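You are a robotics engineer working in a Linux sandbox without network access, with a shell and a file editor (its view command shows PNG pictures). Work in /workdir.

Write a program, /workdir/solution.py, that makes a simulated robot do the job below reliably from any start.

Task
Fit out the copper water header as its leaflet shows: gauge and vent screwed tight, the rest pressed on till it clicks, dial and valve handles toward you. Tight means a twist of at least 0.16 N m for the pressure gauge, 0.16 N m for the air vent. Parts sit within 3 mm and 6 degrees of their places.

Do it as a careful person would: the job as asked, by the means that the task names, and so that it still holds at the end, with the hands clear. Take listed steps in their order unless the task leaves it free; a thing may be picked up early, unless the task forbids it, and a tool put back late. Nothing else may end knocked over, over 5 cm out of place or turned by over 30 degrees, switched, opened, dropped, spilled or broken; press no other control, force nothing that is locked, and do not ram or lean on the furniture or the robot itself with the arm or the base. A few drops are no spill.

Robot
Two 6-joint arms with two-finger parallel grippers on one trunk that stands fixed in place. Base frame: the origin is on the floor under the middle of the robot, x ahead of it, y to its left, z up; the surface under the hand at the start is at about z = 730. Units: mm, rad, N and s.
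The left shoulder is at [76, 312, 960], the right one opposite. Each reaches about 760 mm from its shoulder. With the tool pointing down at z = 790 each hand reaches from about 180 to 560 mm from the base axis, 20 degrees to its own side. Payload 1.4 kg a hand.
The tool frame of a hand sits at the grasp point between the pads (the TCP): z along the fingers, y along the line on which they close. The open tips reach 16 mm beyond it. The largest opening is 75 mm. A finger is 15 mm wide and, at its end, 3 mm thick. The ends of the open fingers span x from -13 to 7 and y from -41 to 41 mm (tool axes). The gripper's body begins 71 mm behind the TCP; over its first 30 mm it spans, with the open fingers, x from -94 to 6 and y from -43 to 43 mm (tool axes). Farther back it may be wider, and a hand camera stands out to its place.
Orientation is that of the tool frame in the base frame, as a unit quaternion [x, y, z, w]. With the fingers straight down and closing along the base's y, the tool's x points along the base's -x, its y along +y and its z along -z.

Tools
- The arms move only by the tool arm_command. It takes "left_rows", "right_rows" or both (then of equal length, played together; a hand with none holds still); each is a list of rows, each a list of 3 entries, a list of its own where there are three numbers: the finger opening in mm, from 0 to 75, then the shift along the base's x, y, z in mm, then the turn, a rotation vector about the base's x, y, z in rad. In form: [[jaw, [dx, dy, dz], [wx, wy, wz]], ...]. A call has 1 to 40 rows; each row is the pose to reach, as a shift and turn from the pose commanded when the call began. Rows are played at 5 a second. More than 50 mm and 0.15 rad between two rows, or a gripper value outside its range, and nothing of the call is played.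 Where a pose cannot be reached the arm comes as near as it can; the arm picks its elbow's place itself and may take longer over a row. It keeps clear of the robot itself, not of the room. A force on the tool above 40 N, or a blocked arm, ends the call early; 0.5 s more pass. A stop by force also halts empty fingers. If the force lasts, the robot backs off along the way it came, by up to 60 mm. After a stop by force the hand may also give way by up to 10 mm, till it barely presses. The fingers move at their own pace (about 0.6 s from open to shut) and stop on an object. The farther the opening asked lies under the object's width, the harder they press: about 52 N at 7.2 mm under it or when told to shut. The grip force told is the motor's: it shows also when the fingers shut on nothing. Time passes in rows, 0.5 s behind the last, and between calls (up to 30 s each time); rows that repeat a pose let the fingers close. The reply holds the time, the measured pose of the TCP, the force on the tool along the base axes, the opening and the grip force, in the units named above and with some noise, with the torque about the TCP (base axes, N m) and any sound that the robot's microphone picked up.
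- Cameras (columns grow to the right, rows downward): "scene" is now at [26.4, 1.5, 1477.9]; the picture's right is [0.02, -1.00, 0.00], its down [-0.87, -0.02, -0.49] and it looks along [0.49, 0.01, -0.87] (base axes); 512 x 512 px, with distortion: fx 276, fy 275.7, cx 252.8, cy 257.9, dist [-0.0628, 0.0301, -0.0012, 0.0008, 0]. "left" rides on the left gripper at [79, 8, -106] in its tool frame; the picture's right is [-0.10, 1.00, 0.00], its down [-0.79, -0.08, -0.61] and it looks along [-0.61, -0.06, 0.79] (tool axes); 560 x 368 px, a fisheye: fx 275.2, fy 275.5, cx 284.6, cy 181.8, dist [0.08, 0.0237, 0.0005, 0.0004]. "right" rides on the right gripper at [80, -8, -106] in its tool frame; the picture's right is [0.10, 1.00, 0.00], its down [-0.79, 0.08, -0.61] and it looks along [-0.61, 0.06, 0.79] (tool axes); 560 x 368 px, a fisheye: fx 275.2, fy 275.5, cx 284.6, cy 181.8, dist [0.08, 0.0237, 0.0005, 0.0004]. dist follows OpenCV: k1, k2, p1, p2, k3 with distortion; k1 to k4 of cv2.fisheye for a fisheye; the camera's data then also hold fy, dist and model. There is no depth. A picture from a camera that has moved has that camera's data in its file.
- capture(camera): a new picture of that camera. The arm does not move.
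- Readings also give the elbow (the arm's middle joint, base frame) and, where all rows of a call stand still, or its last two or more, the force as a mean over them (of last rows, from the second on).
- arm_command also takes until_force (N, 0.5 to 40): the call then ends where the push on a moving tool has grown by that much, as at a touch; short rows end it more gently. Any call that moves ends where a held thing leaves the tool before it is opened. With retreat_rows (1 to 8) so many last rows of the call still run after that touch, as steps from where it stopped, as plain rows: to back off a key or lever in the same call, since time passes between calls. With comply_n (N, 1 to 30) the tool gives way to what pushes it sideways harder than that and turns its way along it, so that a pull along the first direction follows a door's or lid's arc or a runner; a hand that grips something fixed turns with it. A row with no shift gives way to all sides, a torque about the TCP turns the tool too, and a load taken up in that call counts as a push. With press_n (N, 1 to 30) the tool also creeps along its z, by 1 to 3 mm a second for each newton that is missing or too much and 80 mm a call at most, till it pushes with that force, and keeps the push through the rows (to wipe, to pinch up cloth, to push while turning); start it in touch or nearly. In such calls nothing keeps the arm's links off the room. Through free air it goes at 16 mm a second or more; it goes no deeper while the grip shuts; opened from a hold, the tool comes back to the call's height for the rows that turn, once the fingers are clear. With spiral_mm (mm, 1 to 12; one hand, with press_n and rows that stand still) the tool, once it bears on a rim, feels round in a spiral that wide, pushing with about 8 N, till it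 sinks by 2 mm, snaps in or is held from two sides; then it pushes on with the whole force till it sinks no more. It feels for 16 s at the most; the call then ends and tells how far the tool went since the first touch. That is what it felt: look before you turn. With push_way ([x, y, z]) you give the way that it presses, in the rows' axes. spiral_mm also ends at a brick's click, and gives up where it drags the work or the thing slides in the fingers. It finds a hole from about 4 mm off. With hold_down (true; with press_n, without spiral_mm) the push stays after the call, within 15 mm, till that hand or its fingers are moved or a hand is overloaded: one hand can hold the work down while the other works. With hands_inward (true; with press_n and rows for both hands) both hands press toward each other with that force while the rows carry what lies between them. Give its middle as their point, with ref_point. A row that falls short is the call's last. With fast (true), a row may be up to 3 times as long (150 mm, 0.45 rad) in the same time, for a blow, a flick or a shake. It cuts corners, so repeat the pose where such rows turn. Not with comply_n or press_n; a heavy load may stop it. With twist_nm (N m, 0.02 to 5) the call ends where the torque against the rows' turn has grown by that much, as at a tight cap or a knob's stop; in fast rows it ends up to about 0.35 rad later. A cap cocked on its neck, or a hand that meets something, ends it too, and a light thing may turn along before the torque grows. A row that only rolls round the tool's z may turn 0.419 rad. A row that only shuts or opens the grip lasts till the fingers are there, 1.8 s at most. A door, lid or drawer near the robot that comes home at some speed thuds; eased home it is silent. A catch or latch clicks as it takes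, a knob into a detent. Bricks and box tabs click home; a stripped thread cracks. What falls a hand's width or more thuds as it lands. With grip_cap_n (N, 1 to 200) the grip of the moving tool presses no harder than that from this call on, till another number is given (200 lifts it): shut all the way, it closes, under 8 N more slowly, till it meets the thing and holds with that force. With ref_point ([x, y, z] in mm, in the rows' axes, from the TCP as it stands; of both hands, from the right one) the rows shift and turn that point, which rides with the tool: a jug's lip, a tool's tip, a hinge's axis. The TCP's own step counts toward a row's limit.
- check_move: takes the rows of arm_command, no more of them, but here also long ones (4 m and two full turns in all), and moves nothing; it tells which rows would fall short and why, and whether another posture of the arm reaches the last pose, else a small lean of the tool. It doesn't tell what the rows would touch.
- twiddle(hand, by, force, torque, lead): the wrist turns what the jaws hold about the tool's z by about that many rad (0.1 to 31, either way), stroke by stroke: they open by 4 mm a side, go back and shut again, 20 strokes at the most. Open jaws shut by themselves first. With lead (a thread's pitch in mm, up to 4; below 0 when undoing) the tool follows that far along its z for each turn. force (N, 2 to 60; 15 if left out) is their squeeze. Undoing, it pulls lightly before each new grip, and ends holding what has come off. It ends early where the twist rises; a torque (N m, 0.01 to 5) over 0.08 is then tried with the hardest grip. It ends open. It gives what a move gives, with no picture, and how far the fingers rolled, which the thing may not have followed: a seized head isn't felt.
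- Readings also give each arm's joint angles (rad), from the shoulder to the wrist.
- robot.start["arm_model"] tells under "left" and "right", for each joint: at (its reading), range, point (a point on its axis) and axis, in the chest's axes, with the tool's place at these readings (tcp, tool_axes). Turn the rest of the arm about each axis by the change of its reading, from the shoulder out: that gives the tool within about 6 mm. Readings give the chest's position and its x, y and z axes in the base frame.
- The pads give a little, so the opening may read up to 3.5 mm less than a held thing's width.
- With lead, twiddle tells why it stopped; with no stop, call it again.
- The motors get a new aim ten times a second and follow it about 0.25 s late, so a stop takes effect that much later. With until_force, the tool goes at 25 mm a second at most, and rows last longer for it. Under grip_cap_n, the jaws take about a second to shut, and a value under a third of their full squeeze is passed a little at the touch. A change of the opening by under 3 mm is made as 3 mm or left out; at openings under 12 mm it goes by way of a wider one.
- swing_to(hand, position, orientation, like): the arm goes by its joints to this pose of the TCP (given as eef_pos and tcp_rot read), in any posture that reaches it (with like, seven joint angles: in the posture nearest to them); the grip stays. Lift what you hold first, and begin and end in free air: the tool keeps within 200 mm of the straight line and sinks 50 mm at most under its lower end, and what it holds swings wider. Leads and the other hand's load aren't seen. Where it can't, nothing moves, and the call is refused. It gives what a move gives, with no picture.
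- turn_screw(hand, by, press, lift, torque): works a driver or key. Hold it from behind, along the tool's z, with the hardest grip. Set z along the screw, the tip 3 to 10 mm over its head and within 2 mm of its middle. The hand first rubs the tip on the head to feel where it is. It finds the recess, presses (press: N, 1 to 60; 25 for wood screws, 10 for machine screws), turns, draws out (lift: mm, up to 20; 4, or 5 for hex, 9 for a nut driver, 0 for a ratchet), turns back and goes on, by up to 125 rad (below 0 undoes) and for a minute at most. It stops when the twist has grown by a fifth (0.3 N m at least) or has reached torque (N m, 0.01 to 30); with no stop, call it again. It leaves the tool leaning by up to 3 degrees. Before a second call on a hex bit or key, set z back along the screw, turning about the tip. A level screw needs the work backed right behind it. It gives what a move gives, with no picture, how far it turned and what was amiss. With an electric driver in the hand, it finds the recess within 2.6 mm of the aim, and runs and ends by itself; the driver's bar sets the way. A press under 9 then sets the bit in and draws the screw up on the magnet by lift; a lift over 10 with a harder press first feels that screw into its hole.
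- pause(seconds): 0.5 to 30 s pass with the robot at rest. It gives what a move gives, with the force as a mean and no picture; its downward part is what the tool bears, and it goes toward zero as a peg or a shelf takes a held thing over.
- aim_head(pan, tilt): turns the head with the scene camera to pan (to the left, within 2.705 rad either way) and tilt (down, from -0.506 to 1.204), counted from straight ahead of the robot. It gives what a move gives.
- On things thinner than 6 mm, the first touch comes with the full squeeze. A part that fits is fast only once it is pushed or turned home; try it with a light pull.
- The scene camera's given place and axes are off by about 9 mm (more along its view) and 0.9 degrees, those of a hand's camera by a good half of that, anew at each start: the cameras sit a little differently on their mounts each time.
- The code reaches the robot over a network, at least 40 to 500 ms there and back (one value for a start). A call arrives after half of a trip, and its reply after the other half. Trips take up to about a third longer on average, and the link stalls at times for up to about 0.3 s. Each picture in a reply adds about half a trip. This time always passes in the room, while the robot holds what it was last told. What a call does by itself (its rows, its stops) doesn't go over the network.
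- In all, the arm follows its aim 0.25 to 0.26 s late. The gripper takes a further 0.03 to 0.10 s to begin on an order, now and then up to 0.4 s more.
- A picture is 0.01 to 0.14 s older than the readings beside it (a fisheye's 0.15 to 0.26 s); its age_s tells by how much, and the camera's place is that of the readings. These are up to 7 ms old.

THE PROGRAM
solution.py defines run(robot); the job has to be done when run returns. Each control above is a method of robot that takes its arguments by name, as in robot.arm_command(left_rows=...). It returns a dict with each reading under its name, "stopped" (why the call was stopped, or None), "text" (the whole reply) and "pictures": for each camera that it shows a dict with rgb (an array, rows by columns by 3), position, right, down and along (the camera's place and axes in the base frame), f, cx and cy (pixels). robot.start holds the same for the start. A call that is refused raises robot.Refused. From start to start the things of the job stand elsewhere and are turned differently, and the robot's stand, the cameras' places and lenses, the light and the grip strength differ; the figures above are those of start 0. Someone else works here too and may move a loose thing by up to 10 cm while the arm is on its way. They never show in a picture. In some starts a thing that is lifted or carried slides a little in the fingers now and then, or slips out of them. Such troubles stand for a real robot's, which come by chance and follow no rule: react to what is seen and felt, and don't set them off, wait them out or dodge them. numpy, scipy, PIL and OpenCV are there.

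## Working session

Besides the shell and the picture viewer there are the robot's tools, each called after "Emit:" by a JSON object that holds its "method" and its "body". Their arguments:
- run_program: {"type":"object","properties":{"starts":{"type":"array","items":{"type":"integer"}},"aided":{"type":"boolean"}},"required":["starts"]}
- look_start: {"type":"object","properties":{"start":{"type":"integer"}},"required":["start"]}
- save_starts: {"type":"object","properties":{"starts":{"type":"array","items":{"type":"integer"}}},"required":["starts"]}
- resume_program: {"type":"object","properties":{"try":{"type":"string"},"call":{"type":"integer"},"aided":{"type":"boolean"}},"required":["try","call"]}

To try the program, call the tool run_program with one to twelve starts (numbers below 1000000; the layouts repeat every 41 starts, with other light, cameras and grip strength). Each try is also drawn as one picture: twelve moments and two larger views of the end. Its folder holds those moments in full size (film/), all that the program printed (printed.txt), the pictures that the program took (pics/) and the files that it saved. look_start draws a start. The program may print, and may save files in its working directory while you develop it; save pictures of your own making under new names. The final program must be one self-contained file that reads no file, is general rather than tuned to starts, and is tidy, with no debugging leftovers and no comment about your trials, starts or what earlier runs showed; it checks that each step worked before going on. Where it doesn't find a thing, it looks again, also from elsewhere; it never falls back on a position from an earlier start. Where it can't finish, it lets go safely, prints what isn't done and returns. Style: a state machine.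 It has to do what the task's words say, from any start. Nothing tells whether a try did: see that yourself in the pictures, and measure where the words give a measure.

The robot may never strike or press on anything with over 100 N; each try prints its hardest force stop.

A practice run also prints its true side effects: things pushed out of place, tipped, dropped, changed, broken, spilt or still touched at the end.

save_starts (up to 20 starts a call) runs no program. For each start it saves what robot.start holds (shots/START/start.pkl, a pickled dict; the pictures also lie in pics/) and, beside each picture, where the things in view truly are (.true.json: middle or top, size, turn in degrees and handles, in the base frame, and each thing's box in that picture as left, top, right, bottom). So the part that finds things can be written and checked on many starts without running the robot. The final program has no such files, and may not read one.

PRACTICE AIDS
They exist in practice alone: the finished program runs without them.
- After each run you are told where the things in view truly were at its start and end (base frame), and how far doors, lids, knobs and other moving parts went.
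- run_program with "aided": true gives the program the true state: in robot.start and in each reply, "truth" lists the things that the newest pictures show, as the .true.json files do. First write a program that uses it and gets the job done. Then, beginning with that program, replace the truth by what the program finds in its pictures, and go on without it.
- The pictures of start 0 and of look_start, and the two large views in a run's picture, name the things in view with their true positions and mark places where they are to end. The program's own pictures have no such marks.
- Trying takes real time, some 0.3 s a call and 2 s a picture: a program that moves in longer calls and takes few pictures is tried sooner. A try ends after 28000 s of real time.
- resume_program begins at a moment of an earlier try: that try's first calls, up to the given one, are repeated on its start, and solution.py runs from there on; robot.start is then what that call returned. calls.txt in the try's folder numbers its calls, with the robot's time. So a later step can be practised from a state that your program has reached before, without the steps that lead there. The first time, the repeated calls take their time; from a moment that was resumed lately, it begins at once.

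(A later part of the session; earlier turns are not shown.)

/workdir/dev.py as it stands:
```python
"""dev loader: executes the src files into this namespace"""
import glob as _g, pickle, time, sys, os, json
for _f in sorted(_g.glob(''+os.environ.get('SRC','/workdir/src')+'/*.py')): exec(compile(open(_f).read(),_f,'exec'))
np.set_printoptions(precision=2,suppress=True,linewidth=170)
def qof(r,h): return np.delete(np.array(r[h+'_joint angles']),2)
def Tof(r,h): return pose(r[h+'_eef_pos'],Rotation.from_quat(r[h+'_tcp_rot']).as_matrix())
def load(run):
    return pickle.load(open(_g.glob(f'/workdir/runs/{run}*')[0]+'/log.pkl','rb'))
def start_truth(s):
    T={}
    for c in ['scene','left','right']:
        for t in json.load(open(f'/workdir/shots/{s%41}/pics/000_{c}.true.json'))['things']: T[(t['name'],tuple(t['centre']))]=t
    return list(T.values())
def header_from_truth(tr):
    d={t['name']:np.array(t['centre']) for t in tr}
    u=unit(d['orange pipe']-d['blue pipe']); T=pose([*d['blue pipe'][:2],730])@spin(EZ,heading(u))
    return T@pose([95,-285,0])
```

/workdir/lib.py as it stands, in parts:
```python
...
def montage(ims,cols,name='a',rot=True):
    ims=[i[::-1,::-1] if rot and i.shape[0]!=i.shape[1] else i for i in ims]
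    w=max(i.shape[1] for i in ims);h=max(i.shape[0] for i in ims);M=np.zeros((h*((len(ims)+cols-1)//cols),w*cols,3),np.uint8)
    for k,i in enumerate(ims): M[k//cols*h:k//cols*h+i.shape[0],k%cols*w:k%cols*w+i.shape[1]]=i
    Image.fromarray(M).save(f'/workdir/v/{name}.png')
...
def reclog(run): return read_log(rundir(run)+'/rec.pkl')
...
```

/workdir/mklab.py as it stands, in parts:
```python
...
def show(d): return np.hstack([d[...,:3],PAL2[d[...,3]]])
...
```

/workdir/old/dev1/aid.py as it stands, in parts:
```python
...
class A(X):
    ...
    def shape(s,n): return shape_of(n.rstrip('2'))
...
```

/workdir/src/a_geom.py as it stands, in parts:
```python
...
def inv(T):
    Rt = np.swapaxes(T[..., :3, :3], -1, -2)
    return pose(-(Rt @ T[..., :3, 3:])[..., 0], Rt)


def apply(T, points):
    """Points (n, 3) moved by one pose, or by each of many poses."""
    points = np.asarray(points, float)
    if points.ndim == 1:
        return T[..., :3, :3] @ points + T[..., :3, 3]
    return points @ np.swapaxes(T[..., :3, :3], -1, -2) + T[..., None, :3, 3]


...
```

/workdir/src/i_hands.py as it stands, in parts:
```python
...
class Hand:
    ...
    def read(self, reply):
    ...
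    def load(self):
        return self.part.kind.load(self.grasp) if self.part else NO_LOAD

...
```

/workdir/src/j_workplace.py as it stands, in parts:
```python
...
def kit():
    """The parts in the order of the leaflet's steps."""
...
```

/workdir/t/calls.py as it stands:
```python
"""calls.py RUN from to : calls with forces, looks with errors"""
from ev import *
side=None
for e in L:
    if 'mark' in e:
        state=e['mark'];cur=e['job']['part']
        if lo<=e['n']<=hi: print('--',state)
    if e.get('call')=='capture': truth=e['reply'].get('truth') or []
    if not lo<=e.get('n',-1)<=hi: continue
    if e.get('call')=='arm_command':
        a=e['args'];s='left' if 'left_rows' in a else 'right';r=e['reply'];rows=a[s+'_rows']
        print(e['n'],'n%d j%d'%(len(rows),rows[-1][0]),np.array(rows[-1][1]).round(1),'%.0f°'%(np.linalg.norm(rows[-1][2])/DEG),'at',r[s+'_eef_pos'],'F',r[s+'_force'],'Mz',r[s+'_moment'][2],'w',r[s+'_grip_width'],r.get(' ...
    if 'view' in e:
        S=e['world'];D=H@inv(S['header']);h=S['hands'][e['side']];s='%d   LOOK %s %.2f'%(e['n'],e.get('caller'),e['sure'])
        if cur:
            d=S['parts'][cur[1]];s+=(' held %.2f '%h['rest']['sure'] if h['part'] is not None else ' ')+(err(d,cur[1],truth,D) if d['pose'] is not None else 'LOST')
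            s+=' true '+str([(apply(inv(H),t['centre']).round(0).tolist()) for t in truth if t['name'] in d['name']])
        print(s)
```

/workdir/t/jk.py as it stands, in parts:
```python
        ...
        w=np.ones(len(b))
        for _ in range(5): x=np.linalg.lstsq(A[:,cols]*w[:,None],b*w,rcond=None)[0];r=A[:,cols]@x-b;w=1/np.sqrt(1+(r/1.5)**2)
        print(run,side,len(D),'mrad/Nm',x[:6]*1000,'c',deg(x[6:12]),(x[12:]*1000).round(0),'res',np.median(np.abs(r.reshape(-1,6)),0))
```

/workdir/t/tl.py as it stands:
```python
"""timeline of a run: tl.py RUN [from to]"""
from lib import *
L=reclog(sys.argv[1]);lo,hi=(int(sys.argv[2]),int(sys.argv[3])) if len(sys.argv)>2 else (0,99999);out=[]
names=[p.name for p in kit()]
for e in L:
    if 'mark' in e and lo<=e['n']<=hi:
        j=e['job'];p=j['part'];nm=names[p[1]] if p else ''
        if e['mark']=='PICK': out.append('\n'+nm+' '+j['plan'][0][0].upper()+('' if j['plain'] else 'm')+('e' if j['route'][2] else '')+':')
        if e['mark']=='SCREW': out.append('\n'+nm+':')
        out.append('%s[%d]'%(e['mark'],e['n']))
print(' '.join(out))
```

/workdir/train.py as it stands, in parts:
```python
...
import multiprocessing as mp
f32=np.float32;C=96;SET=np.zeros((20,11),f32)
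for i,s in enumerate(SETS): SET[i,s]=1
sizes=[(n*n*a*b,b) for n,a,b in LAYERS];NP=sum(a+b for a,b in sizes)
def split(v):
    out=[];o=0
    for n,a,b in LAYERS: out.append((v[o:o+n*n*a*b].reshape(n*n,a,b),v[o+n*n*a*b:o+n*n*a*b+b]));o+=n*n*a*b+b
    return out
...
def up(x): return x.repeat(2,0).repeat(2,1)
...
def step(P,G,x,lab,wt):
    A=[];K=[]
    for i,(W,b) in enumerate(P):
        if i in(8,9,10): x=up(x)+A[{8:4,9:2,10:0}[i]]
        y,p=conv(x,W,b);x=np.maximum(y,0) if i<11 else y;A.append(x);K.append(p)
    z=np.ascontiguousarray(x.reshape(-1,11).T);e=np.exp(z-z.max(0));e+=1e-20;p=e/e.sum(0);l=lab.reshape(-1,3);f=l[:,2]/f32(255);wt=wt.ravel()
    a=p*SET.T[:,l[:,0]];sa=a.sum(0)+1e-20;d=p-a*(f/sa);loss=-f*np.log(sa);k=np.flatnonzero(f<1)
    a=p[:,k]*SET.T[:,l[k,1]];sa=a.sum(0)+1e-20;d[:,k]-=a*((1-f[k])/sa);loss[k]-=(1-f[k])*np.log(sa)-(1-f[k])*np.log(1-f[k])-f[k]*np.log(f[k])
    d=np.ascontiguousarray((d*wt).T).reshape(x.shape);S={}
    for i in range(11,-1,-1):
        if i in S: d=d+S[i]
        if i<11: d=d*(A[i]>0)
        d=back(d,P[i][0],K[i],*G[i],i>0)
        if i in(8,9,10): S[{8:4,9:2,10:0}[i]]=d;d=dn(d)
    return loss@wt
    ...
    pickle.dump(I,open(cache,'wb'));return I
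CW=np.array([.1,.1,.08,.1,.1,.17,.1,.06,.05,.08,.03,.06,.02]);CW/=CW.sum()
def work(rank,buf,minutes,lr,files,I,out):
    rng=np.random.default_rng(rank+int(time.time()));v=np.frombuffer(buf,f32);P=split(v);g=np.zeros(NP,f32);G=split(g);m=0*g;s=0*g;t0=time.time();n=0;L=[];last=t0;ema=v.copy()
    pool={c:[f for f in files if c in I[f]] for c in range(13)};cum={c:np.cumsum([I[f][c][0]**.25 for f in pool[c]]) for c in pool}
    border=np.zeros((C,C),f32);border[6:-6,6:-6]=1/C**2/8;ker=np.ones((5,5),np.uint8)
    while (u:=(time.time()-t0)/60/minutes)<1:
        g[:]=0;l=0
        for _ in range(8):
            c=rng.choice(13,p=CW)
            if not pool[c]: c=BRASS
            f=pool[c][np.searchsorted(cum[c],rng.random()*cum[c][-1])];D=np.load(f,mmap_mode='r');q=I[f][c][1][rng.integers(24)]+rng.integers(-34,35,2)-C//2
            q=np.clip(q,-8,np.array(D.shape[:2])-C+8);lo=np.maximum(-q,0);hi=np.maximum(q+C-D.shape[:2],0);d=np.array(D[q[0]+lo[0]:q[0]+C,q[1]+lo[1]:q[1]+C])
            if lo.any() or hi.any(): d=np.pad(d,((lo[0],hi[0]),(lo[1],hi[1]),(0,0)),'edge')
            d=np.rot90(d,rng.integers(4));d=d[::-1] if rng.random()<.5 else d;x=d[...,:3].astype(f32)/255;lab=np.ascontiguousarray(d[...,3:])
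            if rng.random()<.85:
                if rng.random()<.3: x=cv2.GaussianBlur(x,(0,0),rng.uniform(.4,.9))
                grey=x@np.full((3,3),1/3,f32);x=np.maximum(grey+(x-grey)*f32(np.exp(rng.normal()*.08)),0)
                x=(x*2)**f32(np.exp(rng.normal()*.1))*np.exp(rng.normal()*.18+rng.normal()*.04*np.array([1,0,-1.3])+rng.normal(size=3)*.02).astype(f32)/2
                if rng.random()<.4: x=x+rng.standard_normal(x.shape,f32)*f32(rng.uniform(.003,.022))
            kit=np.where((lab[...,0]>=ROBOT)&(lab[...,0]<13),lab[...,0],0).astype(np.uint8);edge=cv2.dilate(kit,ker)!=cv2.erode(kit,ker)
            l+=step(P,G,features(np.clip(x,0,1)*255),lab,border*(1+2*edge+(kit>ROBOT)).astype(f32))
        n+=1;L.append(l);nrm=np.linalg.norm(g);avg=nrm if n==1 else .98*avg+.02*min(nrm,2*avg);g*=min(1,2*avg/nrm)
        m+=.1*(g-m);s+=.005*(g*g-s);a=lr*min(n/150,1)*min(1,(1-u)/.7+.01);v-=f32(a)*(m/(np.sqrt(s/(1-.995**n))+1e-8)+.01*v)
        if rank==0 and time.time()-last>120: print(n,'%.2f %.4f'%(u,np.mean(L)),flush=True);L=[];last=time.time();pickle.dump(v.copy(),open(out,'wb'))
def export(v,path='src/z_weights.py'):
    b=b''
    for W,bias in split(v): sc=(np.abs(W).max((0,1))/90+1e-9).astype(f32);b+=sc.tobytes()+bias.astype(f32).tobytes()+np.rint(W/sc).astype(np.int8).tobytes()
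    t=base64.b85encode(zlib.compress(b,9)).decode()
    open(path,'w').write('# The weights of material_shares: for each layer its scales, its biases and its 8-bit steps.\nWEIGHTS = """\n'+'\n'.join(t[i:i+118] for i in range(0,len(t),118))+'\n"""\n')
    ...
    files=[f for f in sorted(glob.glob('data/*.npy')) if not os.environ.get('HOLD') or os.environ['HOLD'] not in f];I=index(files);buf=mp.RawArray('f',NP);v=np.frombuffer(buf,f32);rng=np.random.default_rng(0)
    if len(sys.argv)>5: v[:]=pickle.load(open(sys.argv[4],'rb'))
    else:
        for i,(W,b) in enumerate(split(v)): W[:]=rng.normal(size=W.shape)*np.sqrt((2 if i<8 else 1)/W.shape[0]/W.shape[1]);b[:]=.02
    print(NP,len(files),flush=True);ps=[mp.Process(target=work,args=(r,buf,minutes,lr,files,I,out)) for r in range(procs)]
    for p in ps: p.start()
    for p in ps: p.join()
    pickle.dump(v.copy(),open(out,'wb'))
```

```bash
cd /workdir && cat > t/slip2.py <<'E'
from lib import *
P=kit()
for run,n in [('035_start0',745),('035_start1',43),('035_start10',886),('035_start21',454),('035_start21',675),('035_start29',566),('035_start29',590),('035_start29',704),('035_start3',545)]:
  L=reclog(run);H=header_from_truth(start_truth(int(run.split('start')[1])));k=0
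  for e in L:
    if 'mark' in e and e['n']<n: name=P[e['job']['part'][1]].name if e['job']['part'] else '';Hw=e['world']['header']
    if e.get('call')=='arm_command' and e['n']==n:
        s='left' if 'left_rows' in e['args'] else 'right';print(run,n,name,'left at',apply(inv(Hw),e['reply'][s+'_eef_pos']).round(0),e['reply'].get('heard'),end=' ')
    if e.get('call')=='capture' and e['n']>n:
        ts=[t for t in e['reply']['truth'] if t['name'] in name]
        if ts: print('landed',apply(inv(H),ts[0]['centre']).round(0),ts[0]['tilt'],'seen at',e['n'],end='');break
  print()
E
./py t/slip2.py; grep -o "side effects[^;]*" runs/035_*/*.txt | head; ls runs/035_start29
```

```text
035_start0 745 blue valve left at [110. -41. 208.] None landed [ 131. -119.   11.] 90 seen at 749
035_start1 43 pressure gauge left at [-136.  183.   23.] None landed [-71. 201.  19.] 69 seen at 48
035_start10 886 orange pipe left at [-136.   49.  103.] None landed [123.  84.  13.] 90 seen at 890
035_start21 454 orange valve left at [-148.  141.   55.] thud landed [-110.  178.   11.] 90 seen at 458
035_start21 675 red valve left at [155.  98.  52.] None landed [131.  86.  11.] 90 seen at 680
035_start29 566 white valve left at [-105.  106.  146.] None landed [-171.  188.   18.] 90 seen at 570
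035_start29 590 white valve left at [-106. -130.   88.] None landed [-131.  -98.   32.] 180 seen at 594
035_start29 704 blue valve left at [-175.  290.  138.] thud, thud landed [ 117.  430. -719.] 90 seen at 708
035_start3 545 white valve left at [ 130. -298.   48.] None landed [ 120. -271.   11.] 90 seen at 549
calls.txt
film
film.png
pics
printed.txt
rec.pkl
solution.py
```

```bash
cd /workdir && mkdir -p old/s1 && cp src/*.py old/s1/ && cp train.py old/train1.py && python - <<'E'
s=open('/workdir/train.py').read()
s=s.replace("f32=np.float32;C=96;","LAYERS=[(3,3,12),(2,12,24),(3,24,24),(2,24,32),(3,32,32),(2,32,32),(3,32,32),(2,32,32),(3,32,32),(3,32,32),(3,32,32),(3,32,24),(3,24,12),(3,12,16),(1,16,11)];SK={10:6,11:4,12:2,13:0};LAST=14\nf32=np.float32;C=128;")
s=s.replace("if i in(8,9,10): x=up(x)+A[{8:4,9:2,10:0}[i]]","if i in SK: x=up(x)+A[SK[i]]").replace("if i<11 else y","if i<LAST else y").replace("range(11,-1,-1)","range(LAST,-1,-1)").replace("if i<11: d=","if i<LAST: d=")
s=s.replace("if i in(8,9,10): S[{8:4,9:2,10:0}[i]]=d","if i in SK: S[SK[i]]=d").replace("for _ in range(8):","for _ in range(5):").replace("1/C**2/8","1/C**2/5").replace("rng.integers(-34,35,2)","rng.integers(-44,45,2)")
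s=s.replace("CW=np.array([.1,.1,.08,.1,.1,.17,.1,.06,.05,.08,.03,.06,.02])","CW=np.array([.07,.06,.05,.08,.12,.15,.14,.06,.05,.17,.04,.01,.005])")
s=s.replace("/90+1e-9","/55+1e-9")
s=s.replace("""    if len(sys.argv)>5: v[:]=pickle.load(open(sys.argv[4],'rb'))
""","""    if len(sys.argv)>5:
        w=pickle.load(open(sys.argv[4],'rb'))
        if len(w)<NP:
            a=sum(x+y for x,y in sizes[:7]);b=sum(x+y for x,y in sizes[:10]);v[:a]=w[:a];v[b:]=w[a:]
            for i,(W,bb) in enumerate(split(v)):
                if 7<=i<10: W[:]=rng.normal(size=W.shape)*np.sqrt(2/W.shape[0]/W.shape[1])*(.1 if i==9 else 1);bb[:]=.02
        else: v[:]=w
""")
open('/workdir/train.py','w').write(s)
E
cat train1.txt | tail -4; sleep 240; cat lab2?.txt | grep -v skip
```

```text
12407 0.80 0.3890
13166 0.85 0.3667
13978 0.90 0.3542
14882 0.95 0.3354
034_start30 165 of 179 bad 0 220s
035_start0 271 of 364 bad 1 375s
035_start21 181 of 215 bad 0 237s
035_start23 81 of 122 bad 0 106s
035_start26 182 of 275 bad 0 234s
035_start1 177 of 305 bad 0 263s
035_start10 180 of 273 bad 0 251s
035_start29 222 of 258 bad 2 293s
035_start3 218 of 271 bad 0 292s
```

```bash
cd /workdir && (nice -n 5 ./py train.py 130 0.002 1 net2.pkl net3.pkl > train3.txt 2>&1 &) ; cat > t/q.py <<'E'
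from mklab import *
fs=sorted(glob.glob('data/03*.npy'));rng=np.random.default_rng(1);ims=[]
for f in rng.choice(fs,12): d=np.load(f);ims.append(np.ascontiguousarray(show(d[30:330,80:480][::-1,::-1])))
montage([cv2.resize(i,None,fx=.8,fy=.8,interpolation=cv2.INTER_AREA) for i in ims],3,'l',False)
E
./py t/q.py; du -sh data; free -m
```

```text
2.6G	data
               total        used        free      shared  buff/cache   available
Mem:            3984         448        2812          13         969        3536
Swap:              0           0           0
```

View /workdir/v/l.png

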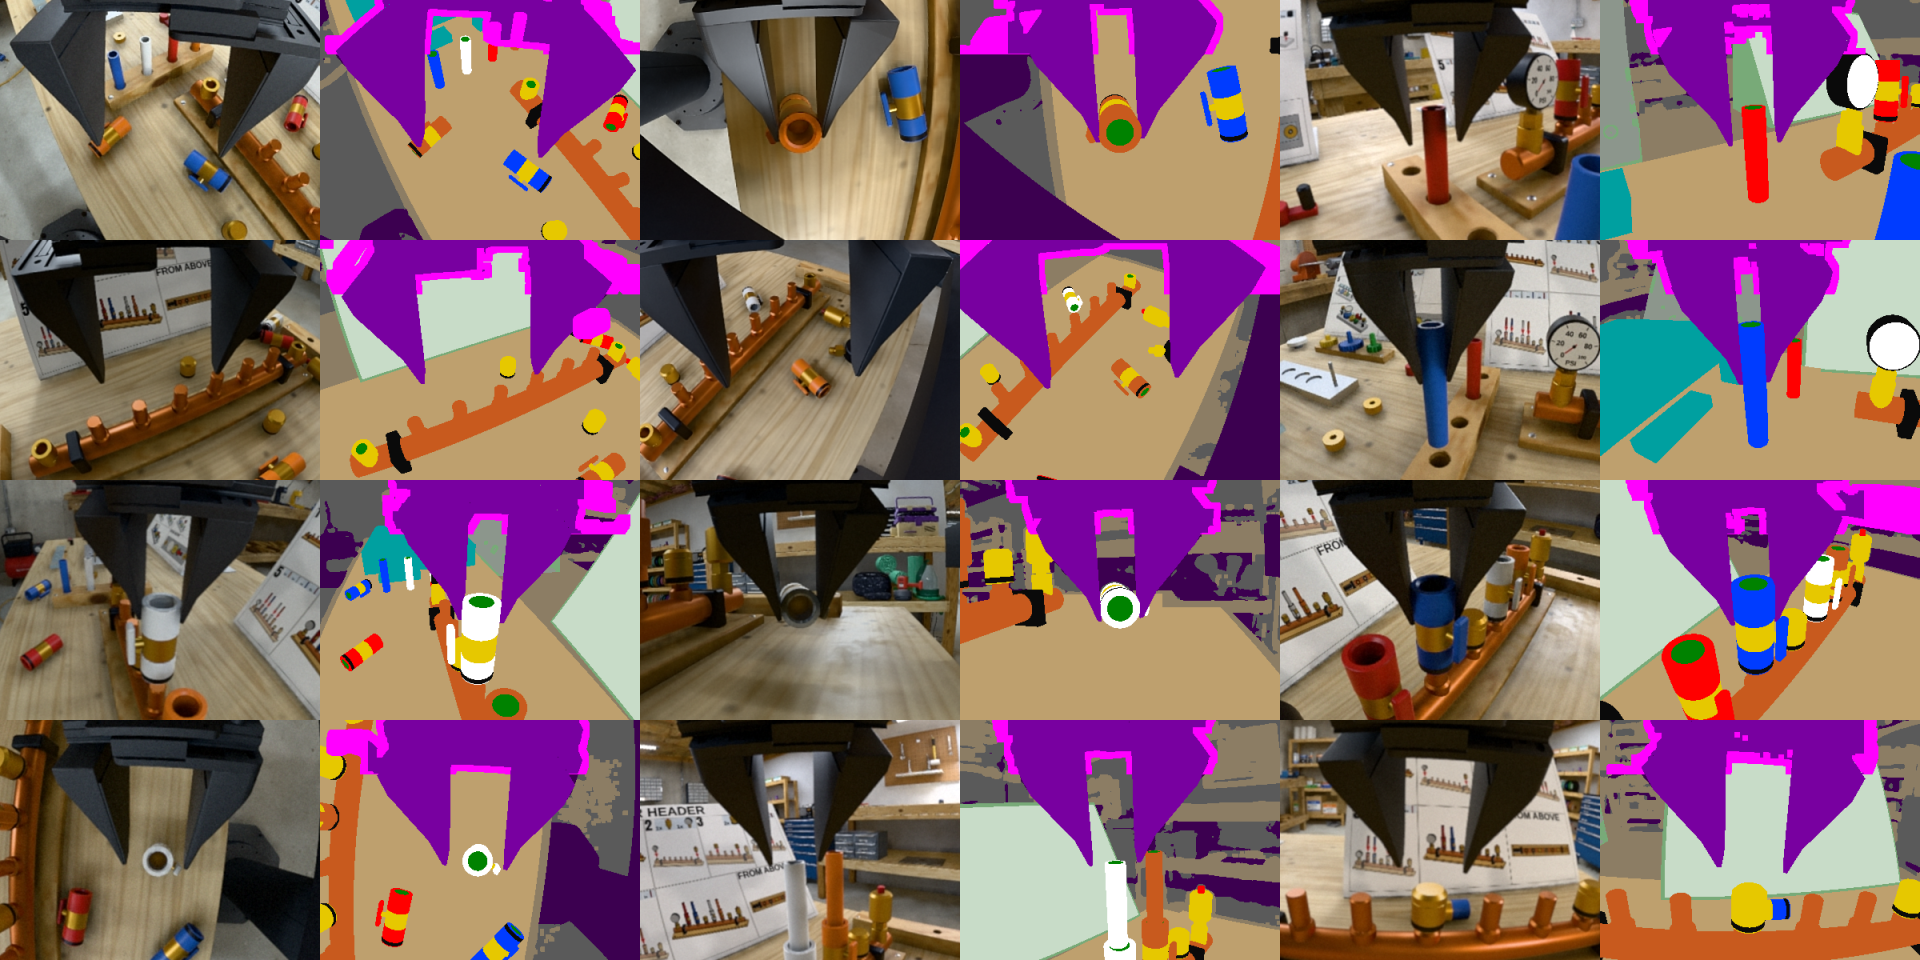

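```bash
cd /workdir && for r in 0 1 10 23 26 29 3; do echo "== $r"; grep -v "^  \^" runs/035_start$r/printed.txt | cut -c1-90 | uniq -c | head -14; done; ./py t/calls.py 035_start23 225 275 | cut -c1-170
```

```text
== 0
      1 PICK: the fingers have no room round the pressure gauge.
      1 CARRY: the blue valve slipped out of the fingers.
      1   AID [994] orange pipe not found 0.10
      1   AID [1082] orange pipe not found 0.10
      3 PUT_DOWN: the orange pipe couldn't be steered to its goal.
      1   AID [1159] orange pipe not found 0.00
      1   AID [1212] white pipe not found 0.00
      1   AID [1238] white pipe not found 0.47
      1   AID [1301] white pipe not found 0.47
      3 PUT_DOWN: the white pipe couldn't be steered to its goal.
      1   AID [1373] white pipe not found 0.00
      1   AID [1490] orange pipe not found 0.00
      1   AID [1494] white pipe not found 0.00
      5 PICK: the fingers didn't get the orange valve.
== 1
      1   AID [25] pressure gauge not found 0.21
      1 PUT_DOWN: the pressure gauge slipped out of the fingers.
      1   AID [51] pressure gauge not found 0.00
     12 PUT_DOWN: the white valve couldn't be steered to its goal.
      1 too many troubles
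      1 [1181] END t=1933 real=2768 cpu=462 pics=306
== 10
      1   AID [855] orange pipe not found 0.22
      1 SET_ON: the orange pipe couldn't be steered to its goal.
      1 CARRY: the orange pipe slipped out of the fingers.
      1   AID [894] orange pipe not found 0.00
     11 PUT_DOWN: the orange pipe couldn't be steered to its goal.
      1 too many troubles
      1 [1090] END t=2167 real=2866 cpu=441 pics=274
== 23
      1   AID [25] white pipe not found 0.46
      1   AID [25] blue pipe wrong 0.71
      1   AID [73] pressure gauge not found 0.00
      2 PICK: the fingers have no room round the pressure gauge.
      1   AID [118] outer stop cap not found 0.00
      1 PICK: the fingers have no room round the pressure gauge.
      1   AID [230] pressure gauge not found 0.00
      1 PICK: the pressure gauge isn't where it was.
      1 PICK: the left hand was stopped.
      1   AID [242] pressure gauge not found 0.00
      1 PICK: the pressure gauge isn't where it was.
      1 PICK: the fingers have no room round the pressure gauge.
      6 PUT_DOWN: the pressure gauge couldn't be steered to its goal.
      1 too many troubles
== 26
      1   AID [25] pressure gauge not found 0.46
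      1 PRESS: the left hand was stopped.
      1 SET_ON: the orange pipe couldn't be steered to its goal.
     11 PUT_DOWN: the orange pipe couldn't be steered to its goal.
      1 too many troubles
      1 [1120] END t=1705 real=2370 cpu=377 pics=276
== 29
      1 CARRY: the white valve slipped out of the fingers.
      1   AID [574] white valve wrong 0.62
      1 CARRY: the white valve slipped out of the fingers.
      1   AID [596] white valve wrong 0.52
      1 CARRY: the blue valve slipped out of the fingers.
      1   AID [710] blue valve not found 0.00
      1   AID [815] blue valve not found 0.00
      1   AID [819] blue valve not found 0.00
      1 PRESS: the right hand was stopped.
      1 PICK: the right hand was stopped.
      1 Not done: blue valve, white pipe, blue pipe.
      1 [1171] END t=2392 real=2883 cpu=407 pics=259
== 3
      1   AID [25] pressure gauge wrong 0.58
      1 PICK: the white valve slipped out of the fingers.
      1   AID [930] orange pipe not found 0.18
      1   AID [1096] white pipe not found 0.35
      1   AID [1268] white pipe not found 0.00
      1   AID [1272] white pipe not found 0.00
      1 Not done: white pipe.
      1 [1280] END t=2406 real=2972 cpu=441 pics=272
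225 n2 j0 [ 1.2 -1.7 -0.4] 0° at [357.5, 168.9, 859.4] F [-1.4, 1.4, -1.3] Mz -0.03 w 21.3  
226 n2 j35 [0. 0. 0.] 0° at [358.0, 169.7, 858.5] F [-2.6, -1.0, 0.1] Mz 0.01 w 35.3  
227 n5 j35 [ 0.6 12.5 43.2] 0° at [359.1, 182.9, 902.4] F [0.9, -0.3, -1.1] Mz 0.0 w 35.3  
228   LOOK let_go 0.27 [-181.5  -166.92   86.48] tilt 1.3/90.0 yaw -164.7 foot 0 true [[181.0, 354.0, 11.0]]
-- CHOOSE
-- PICK
229 n5 j35 [ -1.5 -11.9  -5.6] 14° at [357.6, 170.2, 896.5] F [-1.8, 0.7, -0.9] Mz -0.03 w 35.3  
230   LOOK come_round 0.37 [-0.   -0.    0.01] tilt 90.0/90.0 yaw 14.1 foot 0 true [[181.0, 354.0, 11.0]]
-- RECOVER
231 n2 j35 [ 0.6 -0.8 -0.5] 0° at [357.9, 169.7, 896.3] F [-1.8, 0.4, -1.0] Mz -0.02 w 35.3  
232 n2 j48 [ 0. -0.  0.] 0° at [357.9, 169.7, 896.3] F [-1.1, -0.4, 0.6] Mz -0.01 w 48.3  
-- CHOOSE
-- PICK
233 n16 j33 [149.8 165.8 -99.7] 89° at [508.4, 334.8, 798.4] F [-1.5, -0.4, 1.6] Mz -0.02 w 33.3  
234   LOOK come_round 0.00 [-0.   -0.    0.01] tilt 90.0/90.0 yaw 14.1 foot 0 true [[181.0, 354.0, 11.0]]
235 n4 j33 [  6.    0.5 -29.4] 0° at [511.9, 335.0, 771.7] F [-5.5, -1.3, 12.2] Mz 0.01 w 33.3  
236   LOOK come_round 0.00 [-0.   -0.    0.01] tilt 90.0/90.0 yaw 14.1 foot 0 true [[181.0, 354.0, 11.0]]
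237 n3 j33 [  4.8   0.3 -19.1] 0° at [512.5, 337.2, 771.1] F [-1.3, -0.7, 12.0] Mz 0.06 w 33.3  stopped in row 3 (left hand): the force on the tool passed its limit at 42
-- RECOVER
238 n2 j33 [ 0. -0.  0.] 0° at [512.7, 337.2, 771.1] F [-1.6, -1.1, 12.9] Mz 0.05 w 33.3  
239 n2 j46 [ 0. -0.  0.] 0° at [508.2, 339.7, 767.5] F [-1.7, 0.9, 6.6] Mz 0.06 w 46.4  
240 n7 j46 [-7.8 -0.5 44.4] 0° at [502.7, 336.9, 806.7] F [0.6, 0.5, -0.4] Mz 0.03 w 46.3  
-- CHOOSE
-- PICK
241 n7 j33 [-13.1  -1.3 -19. ] 28° at [490.0, 335.1, 789.3] F [1.4, 0.2, -0.8] Mz 0.03 w 33.3  
242   LOOK come_round 0.38 [-0.   -0.    0.01] tilt 90.0/90.0 yaw 9.1 foot 0 true [[183.0, 352.0, 11.0]]
-- RECOVER
243 n2 j33 [-1.5 -0.3 -7.2] 1° at [488.8, 334.5, 783.2] F [-1.8, -0.6, 0.1] Mz 0.0 w 33.3  
244 n2 j46 [-0.  0.  0.] 0° at [488.8, 334.6, 783.3] F [-0.8, 0.3, 0.2] Mz -0.03 w 46.3  
-- CHOOSE
-- PICK
245 n25 j60 [38.9  6.2  9.2] 126° at [528.5, 341.2, 792.0] F [-2.8, -0.3, 0.0] Mz 0.02 w 61.3  
246   LOOK come_round 0.41 [ 1.63 -0.37 -0.27] tilt 89.7/90.0 yaw 0.1 foot 0 true [[183.0, 352.0, 11.0]]
247 n4 j60 [  4.5   0.3 -25.2] 9° at [532.0, 341.1, 767.8] F [-3.0, -0.7, 1.1] Mz 0.05 w 61.3  
248   LOOK come_round 0.30 [ 1.5  -0.04 -0.15] tilt 89.7/90.0 yaw -0.1 foot 0 true [[183.0, 352.0, 11.0]]
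-- RECOVER
249 n2 j60 [-1.4 -0.5 -5.5] 1° at [530.9, 340.2, 761.3] F [2.5, 0.4, -0.3] Mz 0.01 w 61.3  
250 n2 j74 [0. 0. 0.] 0° at [530.1, 339.8, 761.1] F [-0.9, 0.5, -0.3] Mz 0.01 w 74.2  
251 n7 j74 [  7.1 -19.4  37.8] 0° at [536.7, 322.0, 797.6] F [0.1, 0.7, -1.1] Mz -0.02 w 74.3  
-- CHOOSE
-- PICK
252 n19 j60 [-8.8 15.  -6.9] 91° at [527.8, 335.1, 791.2] F [1.5, -0.4, 0.1] Mz 0.03 w 61.3  
253   LOOK come_round 0.29 [ 2.4  -0.17 -0.04] tilt 89.7/90.0 yaw -0.4 foot 0 true [[183.0, 352.0, 11.0]]
254 n3 j60 [  3.7   1.4 -25.5] 1° at [532.8, 337.1, 766.3] F [2.0, 0.1, -1.1] Mz 0.01 w 61.3  
255   LOOK come_round 0.40 [ 2.52  0.11 -0.22] tilt 90.2/90.0 yaw -0.9 foot 0 true [[183.0, 352.0, 11.0]]
256 n3 j60 [ -1.4   0.1 -15.8] 1° at [531.7, 337.4, 750.9] F [-1.1, 0.3, 2.7] Mz 0.05 w 61.3  
257 n2 j0 [0. 0. 0.] 0° at [531.5, 338.1, 750.8] F [-1.7, -0.2, 1.5] Mz 0.0 w 46.4  
258 n5 j0 [ 0.2  0.1 27.4] 0° at [529.8, 336.8, 774.9] F [0.0, -0.2, -1.5] Mz -0.02 w 46.4  
259   LOOK pick 0.67 held 0.30 [ 3.36  0.34 -1.22] tilt 89.9/90.0 yaw -0.8 foot 23 true [[181.0, 352.0, 34.0]]
-- CARRY
260 n22 j0 [-270.4 -254.9    0.5] 75° at [261.8, 83.5, 777.7] F [-0.3, 1.1, 0.5] Mz -0.02 w 46.4  
261   LOOK carry 0.74 held 0.37 [ 1.36 -2.69 -3.55] tilt 90.6/90.0 yaw -0.3 foot 25 true [[-91.0, 101.0, 36.0]]
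-- PUT_DOWN
262 n4 j0 [ -0.1   1.4 -21.3] 2° at [262.0, 84.8, 756.7] F [-0.3, -0.7, 0.9] Mz -0.02 w 46.4  
263   LOOK bring 0.77 held 0.48 [ 1.36 -2.21 -3.36] tilt 90.3/89.0 yaw -0.8 foot 4 true [[-91.0, 102.0, 15.0]]
264 n2 j0 [-0.4  0.2  0. ] 0° at [260.4, 85.0, 756.3] F [1.1, -1.8, -1.0] Mz -0.02 w 46.4  
265   LOOK bring 0.69 held 0.52 [ 1.15 -2.3  -3.97] tilt 90.2/89.0 yaw -0.8 foot 3 true [[-92.0, 103.0, 15.0]]
266 n2 j0 [ 0.8 -0.7  0.2] 1° at [261.4, 84.5, 756.9] F [0.5, 0.9, -2.0] Mz -0.03 w 46.4  
267   LOOK bring 0.75 held 0.50 [ 1.38 -2.3  -4.4 ] tilt 89.7/89.0 yaw -0.8 foot 3 true [[-91.0, 103.0, 16.0]]
268 n2 j0 [-0.4 -0.6 -0. ] 0° at [261.1, 84.0, 756.6] F [0.5, 1.1, -2.1] Mz 0.0 w 46.4  
269   LOOK bring 0.70 held 0.52 [ 1.89 -2.63 -3.87] tilt 90.1/89.0 yaw -0.9 foot 3 true [[-92.0, 103.0, 15.0]]
270 n2 j0 [ 0.2 -0.3  0.2] 0° at [260.7, 83.5, 757.1] F [0.9, 0.6, -2.4] Mz 0.01 w 46.4  
271   LOOK bring 0.78 held 0.50 [ 1.79 -2.01 -3.39] tilt 89.9/89.0 yaw -0.9 foot 4 true [[-92.0, 102.0, 15.0]]
272 n2 j0 [ 0.3  0.1 -0. ] 0° at [261.3, 83.0, 757.0] F [-0.7, 0.6, -0.4] Mz -0.05 w 46.4  
273   LOOK bring 0.71 held 0.52 [ 1.7  -2.02 -4.09] tilt 90.3/89.0 yaw -0.8 foot 4 true [[-91.0, 101.0, 16.0]]
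-- RECOVER
274 n2 j0 [-1.5 -0.4 -7.5] 0° at [259.9, 83.0, 752.0] F [-1.6, 2.3, 8.2] Mz 0.0 w 46.4  
275 n5 j0 [ 0.2  0.3 19. ] 0° at [260.0, 83.6, 768.5] F [0.1, -1.0, -1.5] Mz -0.05 w 46.4  
```

```bash
cd /workdir && ./py t/tl.py 035_start23 | cut -c1-400; ./py t/calls.py 035_start1 960 1000 | cut -c1-170
```

```text
ORIENT[0] SURVEY[4] CHOOSE[25] 
pressure gauge R: PICK[25] CARRY[35] PUT_DOWN[37] CHOOSE[49] 
pressure gauge R: PICK[49] CARRY[60] PUT_DOWN[62] CHOOSE[73] 
pressure gauge L: PICK[73] CARRY[84] CARRY[87] PUT_DOWN[89] CHOOSE[97] 
pressure gauge L: PICK[97] RECOVER[102] CHOOSE[105] 
pressure gauge L: PICK[105] RECOVER[109] CHOOSE[112] 
pressure gauge Lm: PICK[112] RECOVER[118] CHOOSE[121] 
pressure gauge L: PICK[121] CARRY[133] PUT_DOWN[135] CHOOSE[144] 
pressure gauge L: PICK[144] CARRY[155] PUT_DOWN[157] CHOOSE[167] 
pressure gauge L: PICK[167] CARRY[177] SET_ON[179] CHOOSE[228] 
pressure gauge L: PICK[228] RECOVER[230] CHOOSE[232] 
pressure gauge Lm: PICK[232] RECOVER[237] CHOOSE[240] 
pressure gauge Lm: PICK[240] RECOVER[242] CHOOSE[244] 
pressure gauge Lm: PICK[244] RECOVER[248] CHOOSE[251] 
pressure gauge Lm: PICK[251] CARRY[259] PUT_DOWN[261] RECOVER[273] CARRY[276] PUT_DOWN[278] RECOVER[290] CARRY[293] PUT_DOWN[295] RECOVER[307] CARRY[310] PUT_DOWN[312] RECOVER[324] CARRY[327] PUT_DOWN[329] RECOVER[341] CARRY[344] PUT_DOWN[346] END[358]
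960 n2 j0 [ 0.3 -0.2  1.3] 1° at [438.9, -35.8, 786.0] F [1.7, 1.2, -1.7] Mz 0.0 w 25.0  
961 n2 j0 [0.  0.1 1.6] 0° at [439.3, -35.2, 788.2] F [1.1, 0.2, -2.1] Mz 0.0 w 25.0  
962 n2 j0 [-0.3 -0.5 -0.6] 0° at [439.5, -35.4, 788.0] F [-0.8, 0.1, -1.8] Mz -0.01 w 25.0  
963   LOOK bring 0.52 held 0.06 [ 0.35 -0.4  -0.7 ] tilt 0.3/0.0 yaw 3.1 foot 4 true [[-124.0, 78.0, 36.0]]
964 n2 j0 [-0.  -0.  -3.1] 0° at [438.6, -35.7, 785.9] F [0.5, 0.3, -0.4] Mz -0.01 w 25.0  
965 n2 j0 [ 0.7  0.3 -1.5] 0° at [438.9, -36.2, 784.3] F [-2.0, -1.4, 0.3] Mz -0.03 w 25.0  
966 n2 j39 [ 0. -0.  0.] 0° at [439.7, -34.7, 784.1] F [-1.0, -1.0, -0.5] Mz 0.01 w 39.0  
967 n5 j39 [-8.3 -8.8 43.5] 0° at [431.4, -42.5, 828.8] F [1.5, 2.0, -0.2] Mz 0.0 w 39.0  
968   LOOK let_go 0.78 [-0.67 -1.69 -0.01] tilt 1.0/0.0 yaw 3.0 foot 0 true [[-124.0, 78.0, 32.0]]
-- CHOOSE
-- PICK
969 n3 j39 [-3.5 -1.5 -0.9] 1° at [427.9, -44.2, 827.7] F [1.5, 0.9, -0.8] Mz 0.01 w 39.0  
970   LOOK come_round 0.76 [-1.12 -1.69  0.08] tilt 1.0/0.0 yaw 2.8 foot 0 true [[-124.0, 78.0, 32.0]]
971 n4 j39 [  7.    4.5 -29.5] 0° at [435.4, -39.8, 798.3] F [-1.8, -2.3, 0.2] Mz 0.01 w 39.0  
972   LOOK come_round 0.63 [-1.09 -1.84  0.19] tilt 1.0/0.0 yaw 3.1 foot 0 true [[-124.0, 78.0, 32.0]]
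973 n3 j39 [  2.8   2.  -16.7] 1° at [438.4, -37.2, 781.3] F [-3.0, -1.7, 1.3] Mz -0.02 w 39.0  
974 n2 j39 [-0.7 -0.2  2.8] 0° at [438.2, -37.5, 783.0] F [0.5, 0.3, -1.3] Mz 0.02 w 39.0  
975 n2 j39 [-0.6  0.2  1.1] 0° at [438.4, -37.6, 783.8] F [0.3, 0.9, -1.7] Mz 0.03 w 39.0  
976 n2 j39 [-0.8  0.4  0.3] 0° at [437.3, -37.0, 785.1] F [2.2, 1.3, -0.7] Mz 0.01 w 39.0  
977 n2 j39 [ 0.2 -0.1 -0.9] 0° at [437.3, -37.3, 784.7] F [1.1, 1.4, 0.1] Mz 0.02 w 39.0  
978 n2 j0 [ 0. -0.  0.] 0° at [437.2, -37.3, 784.7] F [0.8, 0.5, -0.3] Mz 0.01 w 25.0  
979 n5 j0 [-0.1 -0.3 30.1] 0° at [435.7, -38.6, 812.1] F [0.0, -0.1, -2.5] Mz 0.01 w 25.0  
980   LOOK pick 0.58 held 0.13 [-1.55 -1.89  1.8 ] tilt 0.9/1.0 yaw 3.1 foot 27 true [[-126.0, 76.0, 59.0]]
-- CARRY
981 n3 j0 [  3.6   2.9 -13.7] 2° at [440.9, -35.3, 800.5] F [-2.3, -1.9, 0.2] Mz -0.02 w 25.0  
982   LOOK carry 0.59 held 0.00 [-0.69 -2.01  2.06] tilt 1.3/3.0 yaw 2.7 foot 16 true [[-121.0, 78.0, 48.0]]
-- PUT_DOWN
983 n4 j0 [ -0.6  -0.1 -25.3] 0° at [443.7, -31.3, 783.0] F [-4.9, -3.4, 12.5] Mz 0.07 w 25.0  
984   LOOK bring 0.48 held 0.27 [-0.87 -1.89  1.65] tilt 0.4/1.0 yaw 3.0 foot 0 true [[-117.0, 83.0, 32.0]]
985 n2 j0 [-4.1 -4.1 -6. ] 1° at [443.5, -31.3, 781.9] F [-6.0, -3.9, 17.4] Mz 0.03 w 25.0  
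986   LOOK bring 0.47 held 0.67 [-0.28 -1.55  1.51] tilt 0.5/1.0 yaw 3.3 foot 0 true [[-117.0, 83.0, 32.0]]
987 n2 j0 [-1.7 -0.3 -1. ] 1° at [443.7, -30.9, 782.0] F [-5.9, -3.8, 16.9] Mz 0.06 w 25.0  
988   LOOK bring 0.47 held 0.44 [-0.08 -1.4   1.45] tilt 0.5/1.0 yaw 3.1 foot 0 true [[-117.0, 83.0, 32.0]]
989 n3 j0 [-0.   0.2  0.2] 0° at [443.7, -30.8, 781.8] F [-5.4, -5.9, 18.8] Mz 0.08 w 25.0  
990   LOOK bring 0.50 held 0.50 [-0.98 -1.34  1.46] tilt 0.5/1.0 yaw 2.9 foot 0 true [[-116.0, 83.0, 32.0]]
991 n3 j0 [-0.1  0.1 -0.2] 0° at [443.5, -30.4, 781.9] F [-5.2, -5.2, 17.8] Mz 0.02 w 25.0  
992   LOOK bring 0.48 held 0.67 [-1.02 -1.21  1.35] tilt 0.7/1.0 yaw 3.1 foot 0 true [[-116.0, 83.0, 32.0]]
993 n3 j0 [-0.1  0.3  0.2] 0° at [444.3, -31.5, 781.8] F [-6.3, -4.0, 19.2] Mz 0.03 w 25.0  
994   LOOK bring 0.50 held 0.62 [-0.8  -2.17  1.42] tilt 0.5/1.0 yaw 2.7 foot 0 true [[-116.0, 84.0, 32.0]]
-- RECOVER
995 n4 j0 [ 9.7  8.6 12.7] 3° at [444.8, -30.3, 784.2] F [-3.6, -2.3, 3.3] Mz -0.01 w 25.0  
996 n5 j0 [-0.  -0.1 20.1] 0° at [441.8, -31.5, 800.0] F [-0.1, 0.3, -2.3] Mz 0.0 w 25.0  
997   LOOK recover 0.58 held 0.00 [-1.13 -1.51  1.94] tilt 0.9/2.0 yaw 2.5 foot 15 true [[-120.0, 81.0, 47.0]]
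-- CARRY
998 n3 j0 [-3.7 -3.6 -0.6] 1° at [438.8, -34.4, 800.7] F [2.2, 1.4, -1.7] Mz -0.03 w 25.0  
999   LOOK carry 0.61 held 0.15 [-1.14 -2.33  1.77] tilt 1.6/3.0 yaw 3.0 foot 15 true [[-123.0, 79.0, 48.0]]
-- PUT_DOWN
1000 n4 j0 [  1.8  -0.8 -25. ] 0° at [444.1, -32.7, 783.0] F [-4.5, -2.5, 10.4] Mz -0.01 w 25.0  
```

```bash
cd /workdir && cat > t/q.py <<'E'
from lib import *
L=reclog('035_start1')
for e in L:
    if 'mark' in e and 900<=e['n']<=1000:
        j=e['job'];h=e['world']['hands'][j['hand'][1]]['rest'];print(e['n'],e['mark'],(h['aim']-h['reading'])[:3,3],j['goal'][:3,3],j['goal'][2,:3],j['route'][1][:,2],h['sure'])
E
./py t/q.py; cat train3.txt
```

```text
911 CARRY [ 1.73 -0.86  2.8 ] [449.97 -27.4  730.  ] [ 0. -0.  1.] [730. 730. 730. 730. 730.] 0.20796467712363487
913 PUT_DOWN [ 0.67 -1.11 -0.28] [449.97 -27.4  730.01] [ 0. -0.  1.] [730. 730. 730. 730. 730.] 0.29027846502013344
923 CHOOSE [ 0.62 -0.05  2.  ] [449.97 -27.4  730.01] [ 0. -0.  1.] [730. 730. 730. 730. 730.] 0.27528473454913044
923 PICK [ 0.62 -0.05  2.  ] [449.97 -27.4  730.01] [ 0. -0.  1.] [730. 730. 730. 730. 730.] 0.27528473454913044
931 CARRY [ 2.38 -0.4   3.18] [449.97 -27.4  730.01] [ 0. -0.  1.] [730. 730. 730. 730. 730.] 0.34427167039526374
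933 PUT_DOWN [1.41 0.3  1.08] [449.96 -27.4  730.04] [ 0. -0.  1.] [730. 730. 730. 730. 730.] 0.29992024034842574
944 CHOOSE [ 0.49 -1.31  0.11] [449.96 -27.4  730.04] [ 0. -0.  1.] [730. 730. 730. 730. 730.] 0.2994759978491149
944 PICK [ 0.49 -1.31  0.11] [449.96 -27.4  730.04] [ 0. -0.  1.] [730. 730. 730. 730. 730.] 0.2994759978491149
955 CARRY [ 1.86 -0.42  3.25] [449.96 -27.4  730.04] [ 0. -0.  1.] [730. 730. 730. 730. 730.] 0.1002708087678681
957 PUT_DOWN [ 1.85 -0.36  1.01] [449.96 -27.4  730.27] [ 0.   -0.    0.99] [730. 730. 730. 730. 730.] 0.12043616237531114
968 CHOOSE [ 2.05 -1.69 -0.21] [449.96 -27.4  730.27] [ 0.   -0.    0.99] [730. 730. 730. 730. 730.] 0.06430945182502237
968 PICK [ 2.05 -1.69 -0.21] [449.96 -27.4  730.27] [ 0.   -0.    0.99] [730. 730. 730. 730. 730.] 0.06430945182502237
980 CARRY [ 1.94 -0.51  2.9 ] [449.96 -27.4  730.27] [ 0.   -0.    0.99] [730. 730. 730. 730. 730.] 0.12952400097826344
982 PUT_DOWN [ 0.32 -0.94  0.83] [449.96 -27.4  731.51] [ 0.   -0.    0.97] [730. 730. 730. 730. 730.] 0.0
994 RECOVER [ -9.69  -8.59 -12.66] [449.96 -27.4  731.51] [ 0.   -0.    0.97] [730. 730. 730. 730. 730.] 0.6190697081790758
997 CARRY [ 2.5  -0.13  1.86] [449.96 -27.4  731.51] [ 0.   -0.    0.97] [730. 730. 730. 730. 730.] 0.0
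999 PUT_DOWN [ 1.8  -0.78  0.58] [449.96 -27.4  731.51] [ 0.   -0.    0.97] [730. 730. 730. 730. 730.] 0.15384615384615385
75791 2184
```

```bash
cd /workdir && cat > t/st.py <<'E'
"""per state statistics: st.py RUN..."""
from lib import *
from collections import defaultdict
P=kit();D=defaultdict(list)
for run in sys.argv[1:]:
  L=reclog(run);cur=None
  for e in L:
    if 'mark' in e:
        j=e['job'];cur=dict(n=e['n'],calls=0,looks=0,pecks=0,run=run)
        D[e['mark'],P[j['part'][1]].kind.name if j['part'] and e['mark'] in('SET_ON','PRESS','SCREW') else ''].append(cur)
    if 'call' in e: cur['calls']+=1
    if 'view' in e: cur['looks']+=1;cur['pecks']+=e['caller']=='set_on'
for k,v in sorted(D.items()):
    print(k,len(v),'calls/run %.0f looks/run %.0f'%(sum(c['calls'] for c in v)/len(sys.argv[1:]),sum(c['looks'] for c in v)/len(sys.argv[1:])),[(c['pecks']+1)//2 for c in v] if k[0]=='SET_ON' else '')
E
./py t/st.py 034 035_start0 035_start1 035_start10 035_start21 035_start23 035_start26 035_start29 035_start3; ./py lv.py 035_start23 4 1 96 99 101 128 176 178 215 228
```

```text
('CARRY', '') 224 calls/run 51 looks/run 24 
('CHOOSE', '') 300 calls/run 0 looks/run 0 
('END', '') 9 calls/run 0 looks/run 0 
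('FINISH', '') 3 calls/run 1 looks/run 0 
('INSPECT', '') 4 calls/run 2 looks/run 1 
('ORIENT', '') 9 calls/run 4 looks/run 0 
('PICK', '') 235 calls/run 274 looks/run 71 
('PRESS', 'cap') 21 calls/run 26 looks/run 5 
('PRESS', 'pipe') 41 calls/run 50 looks/run 9 
('PRESS', 'valve') 33 calls/run 47 looks/run 8 
('PUT_DOWN', '') 135 calls/run 164 looks/run 52 
('RECOVER', '') 76 calls/run 23 looks/run 5 
('SCREW', 'gauge') 7 calls/run 94 looks/run 10 
('SCREW', 'vent') 8 calls/run 89 looks/run 9 
('SEEK', '') 37 calls/run 26 looks/run 11 
('SET_ON', 'cap') 16 calls/run 24 looks/run 5 [1, 1, 1, 1, 1, 1, 1, 1, 1, 1, 1, 1, 1, 1, 1, 1]
('SET_ON', 'gauge') 8 calls/run 29 looks/run 6 [1, 1, 1, 1, 2, 1, 1, 1]
('SET_ON', 'pipe') 21 calls/run 60 looks/run 14 [2, 2, 1, 2, 1, 1, 1, 0, 1, 2, 1, 1, 0, 1, 1, 1, 3, 1, 2, 1, 1]
('SET_ON', 'valve') 25 calls/run 44 looks/run 9 [1, 1, 1, 1, 1, 1, 1, 1, 1, 1, 1, 1, 1, 1, 1, 1, 1, 1, 1, 1, 1, 1, 1, 1, 1]
('SET_ON', 'vent') 8 calls/run 18 looks/run 4 [1, 1, 1, 1, 1, 1, 1, 1]
('SURVEY', '') 9 calls/run 22 looks/run 10 
```

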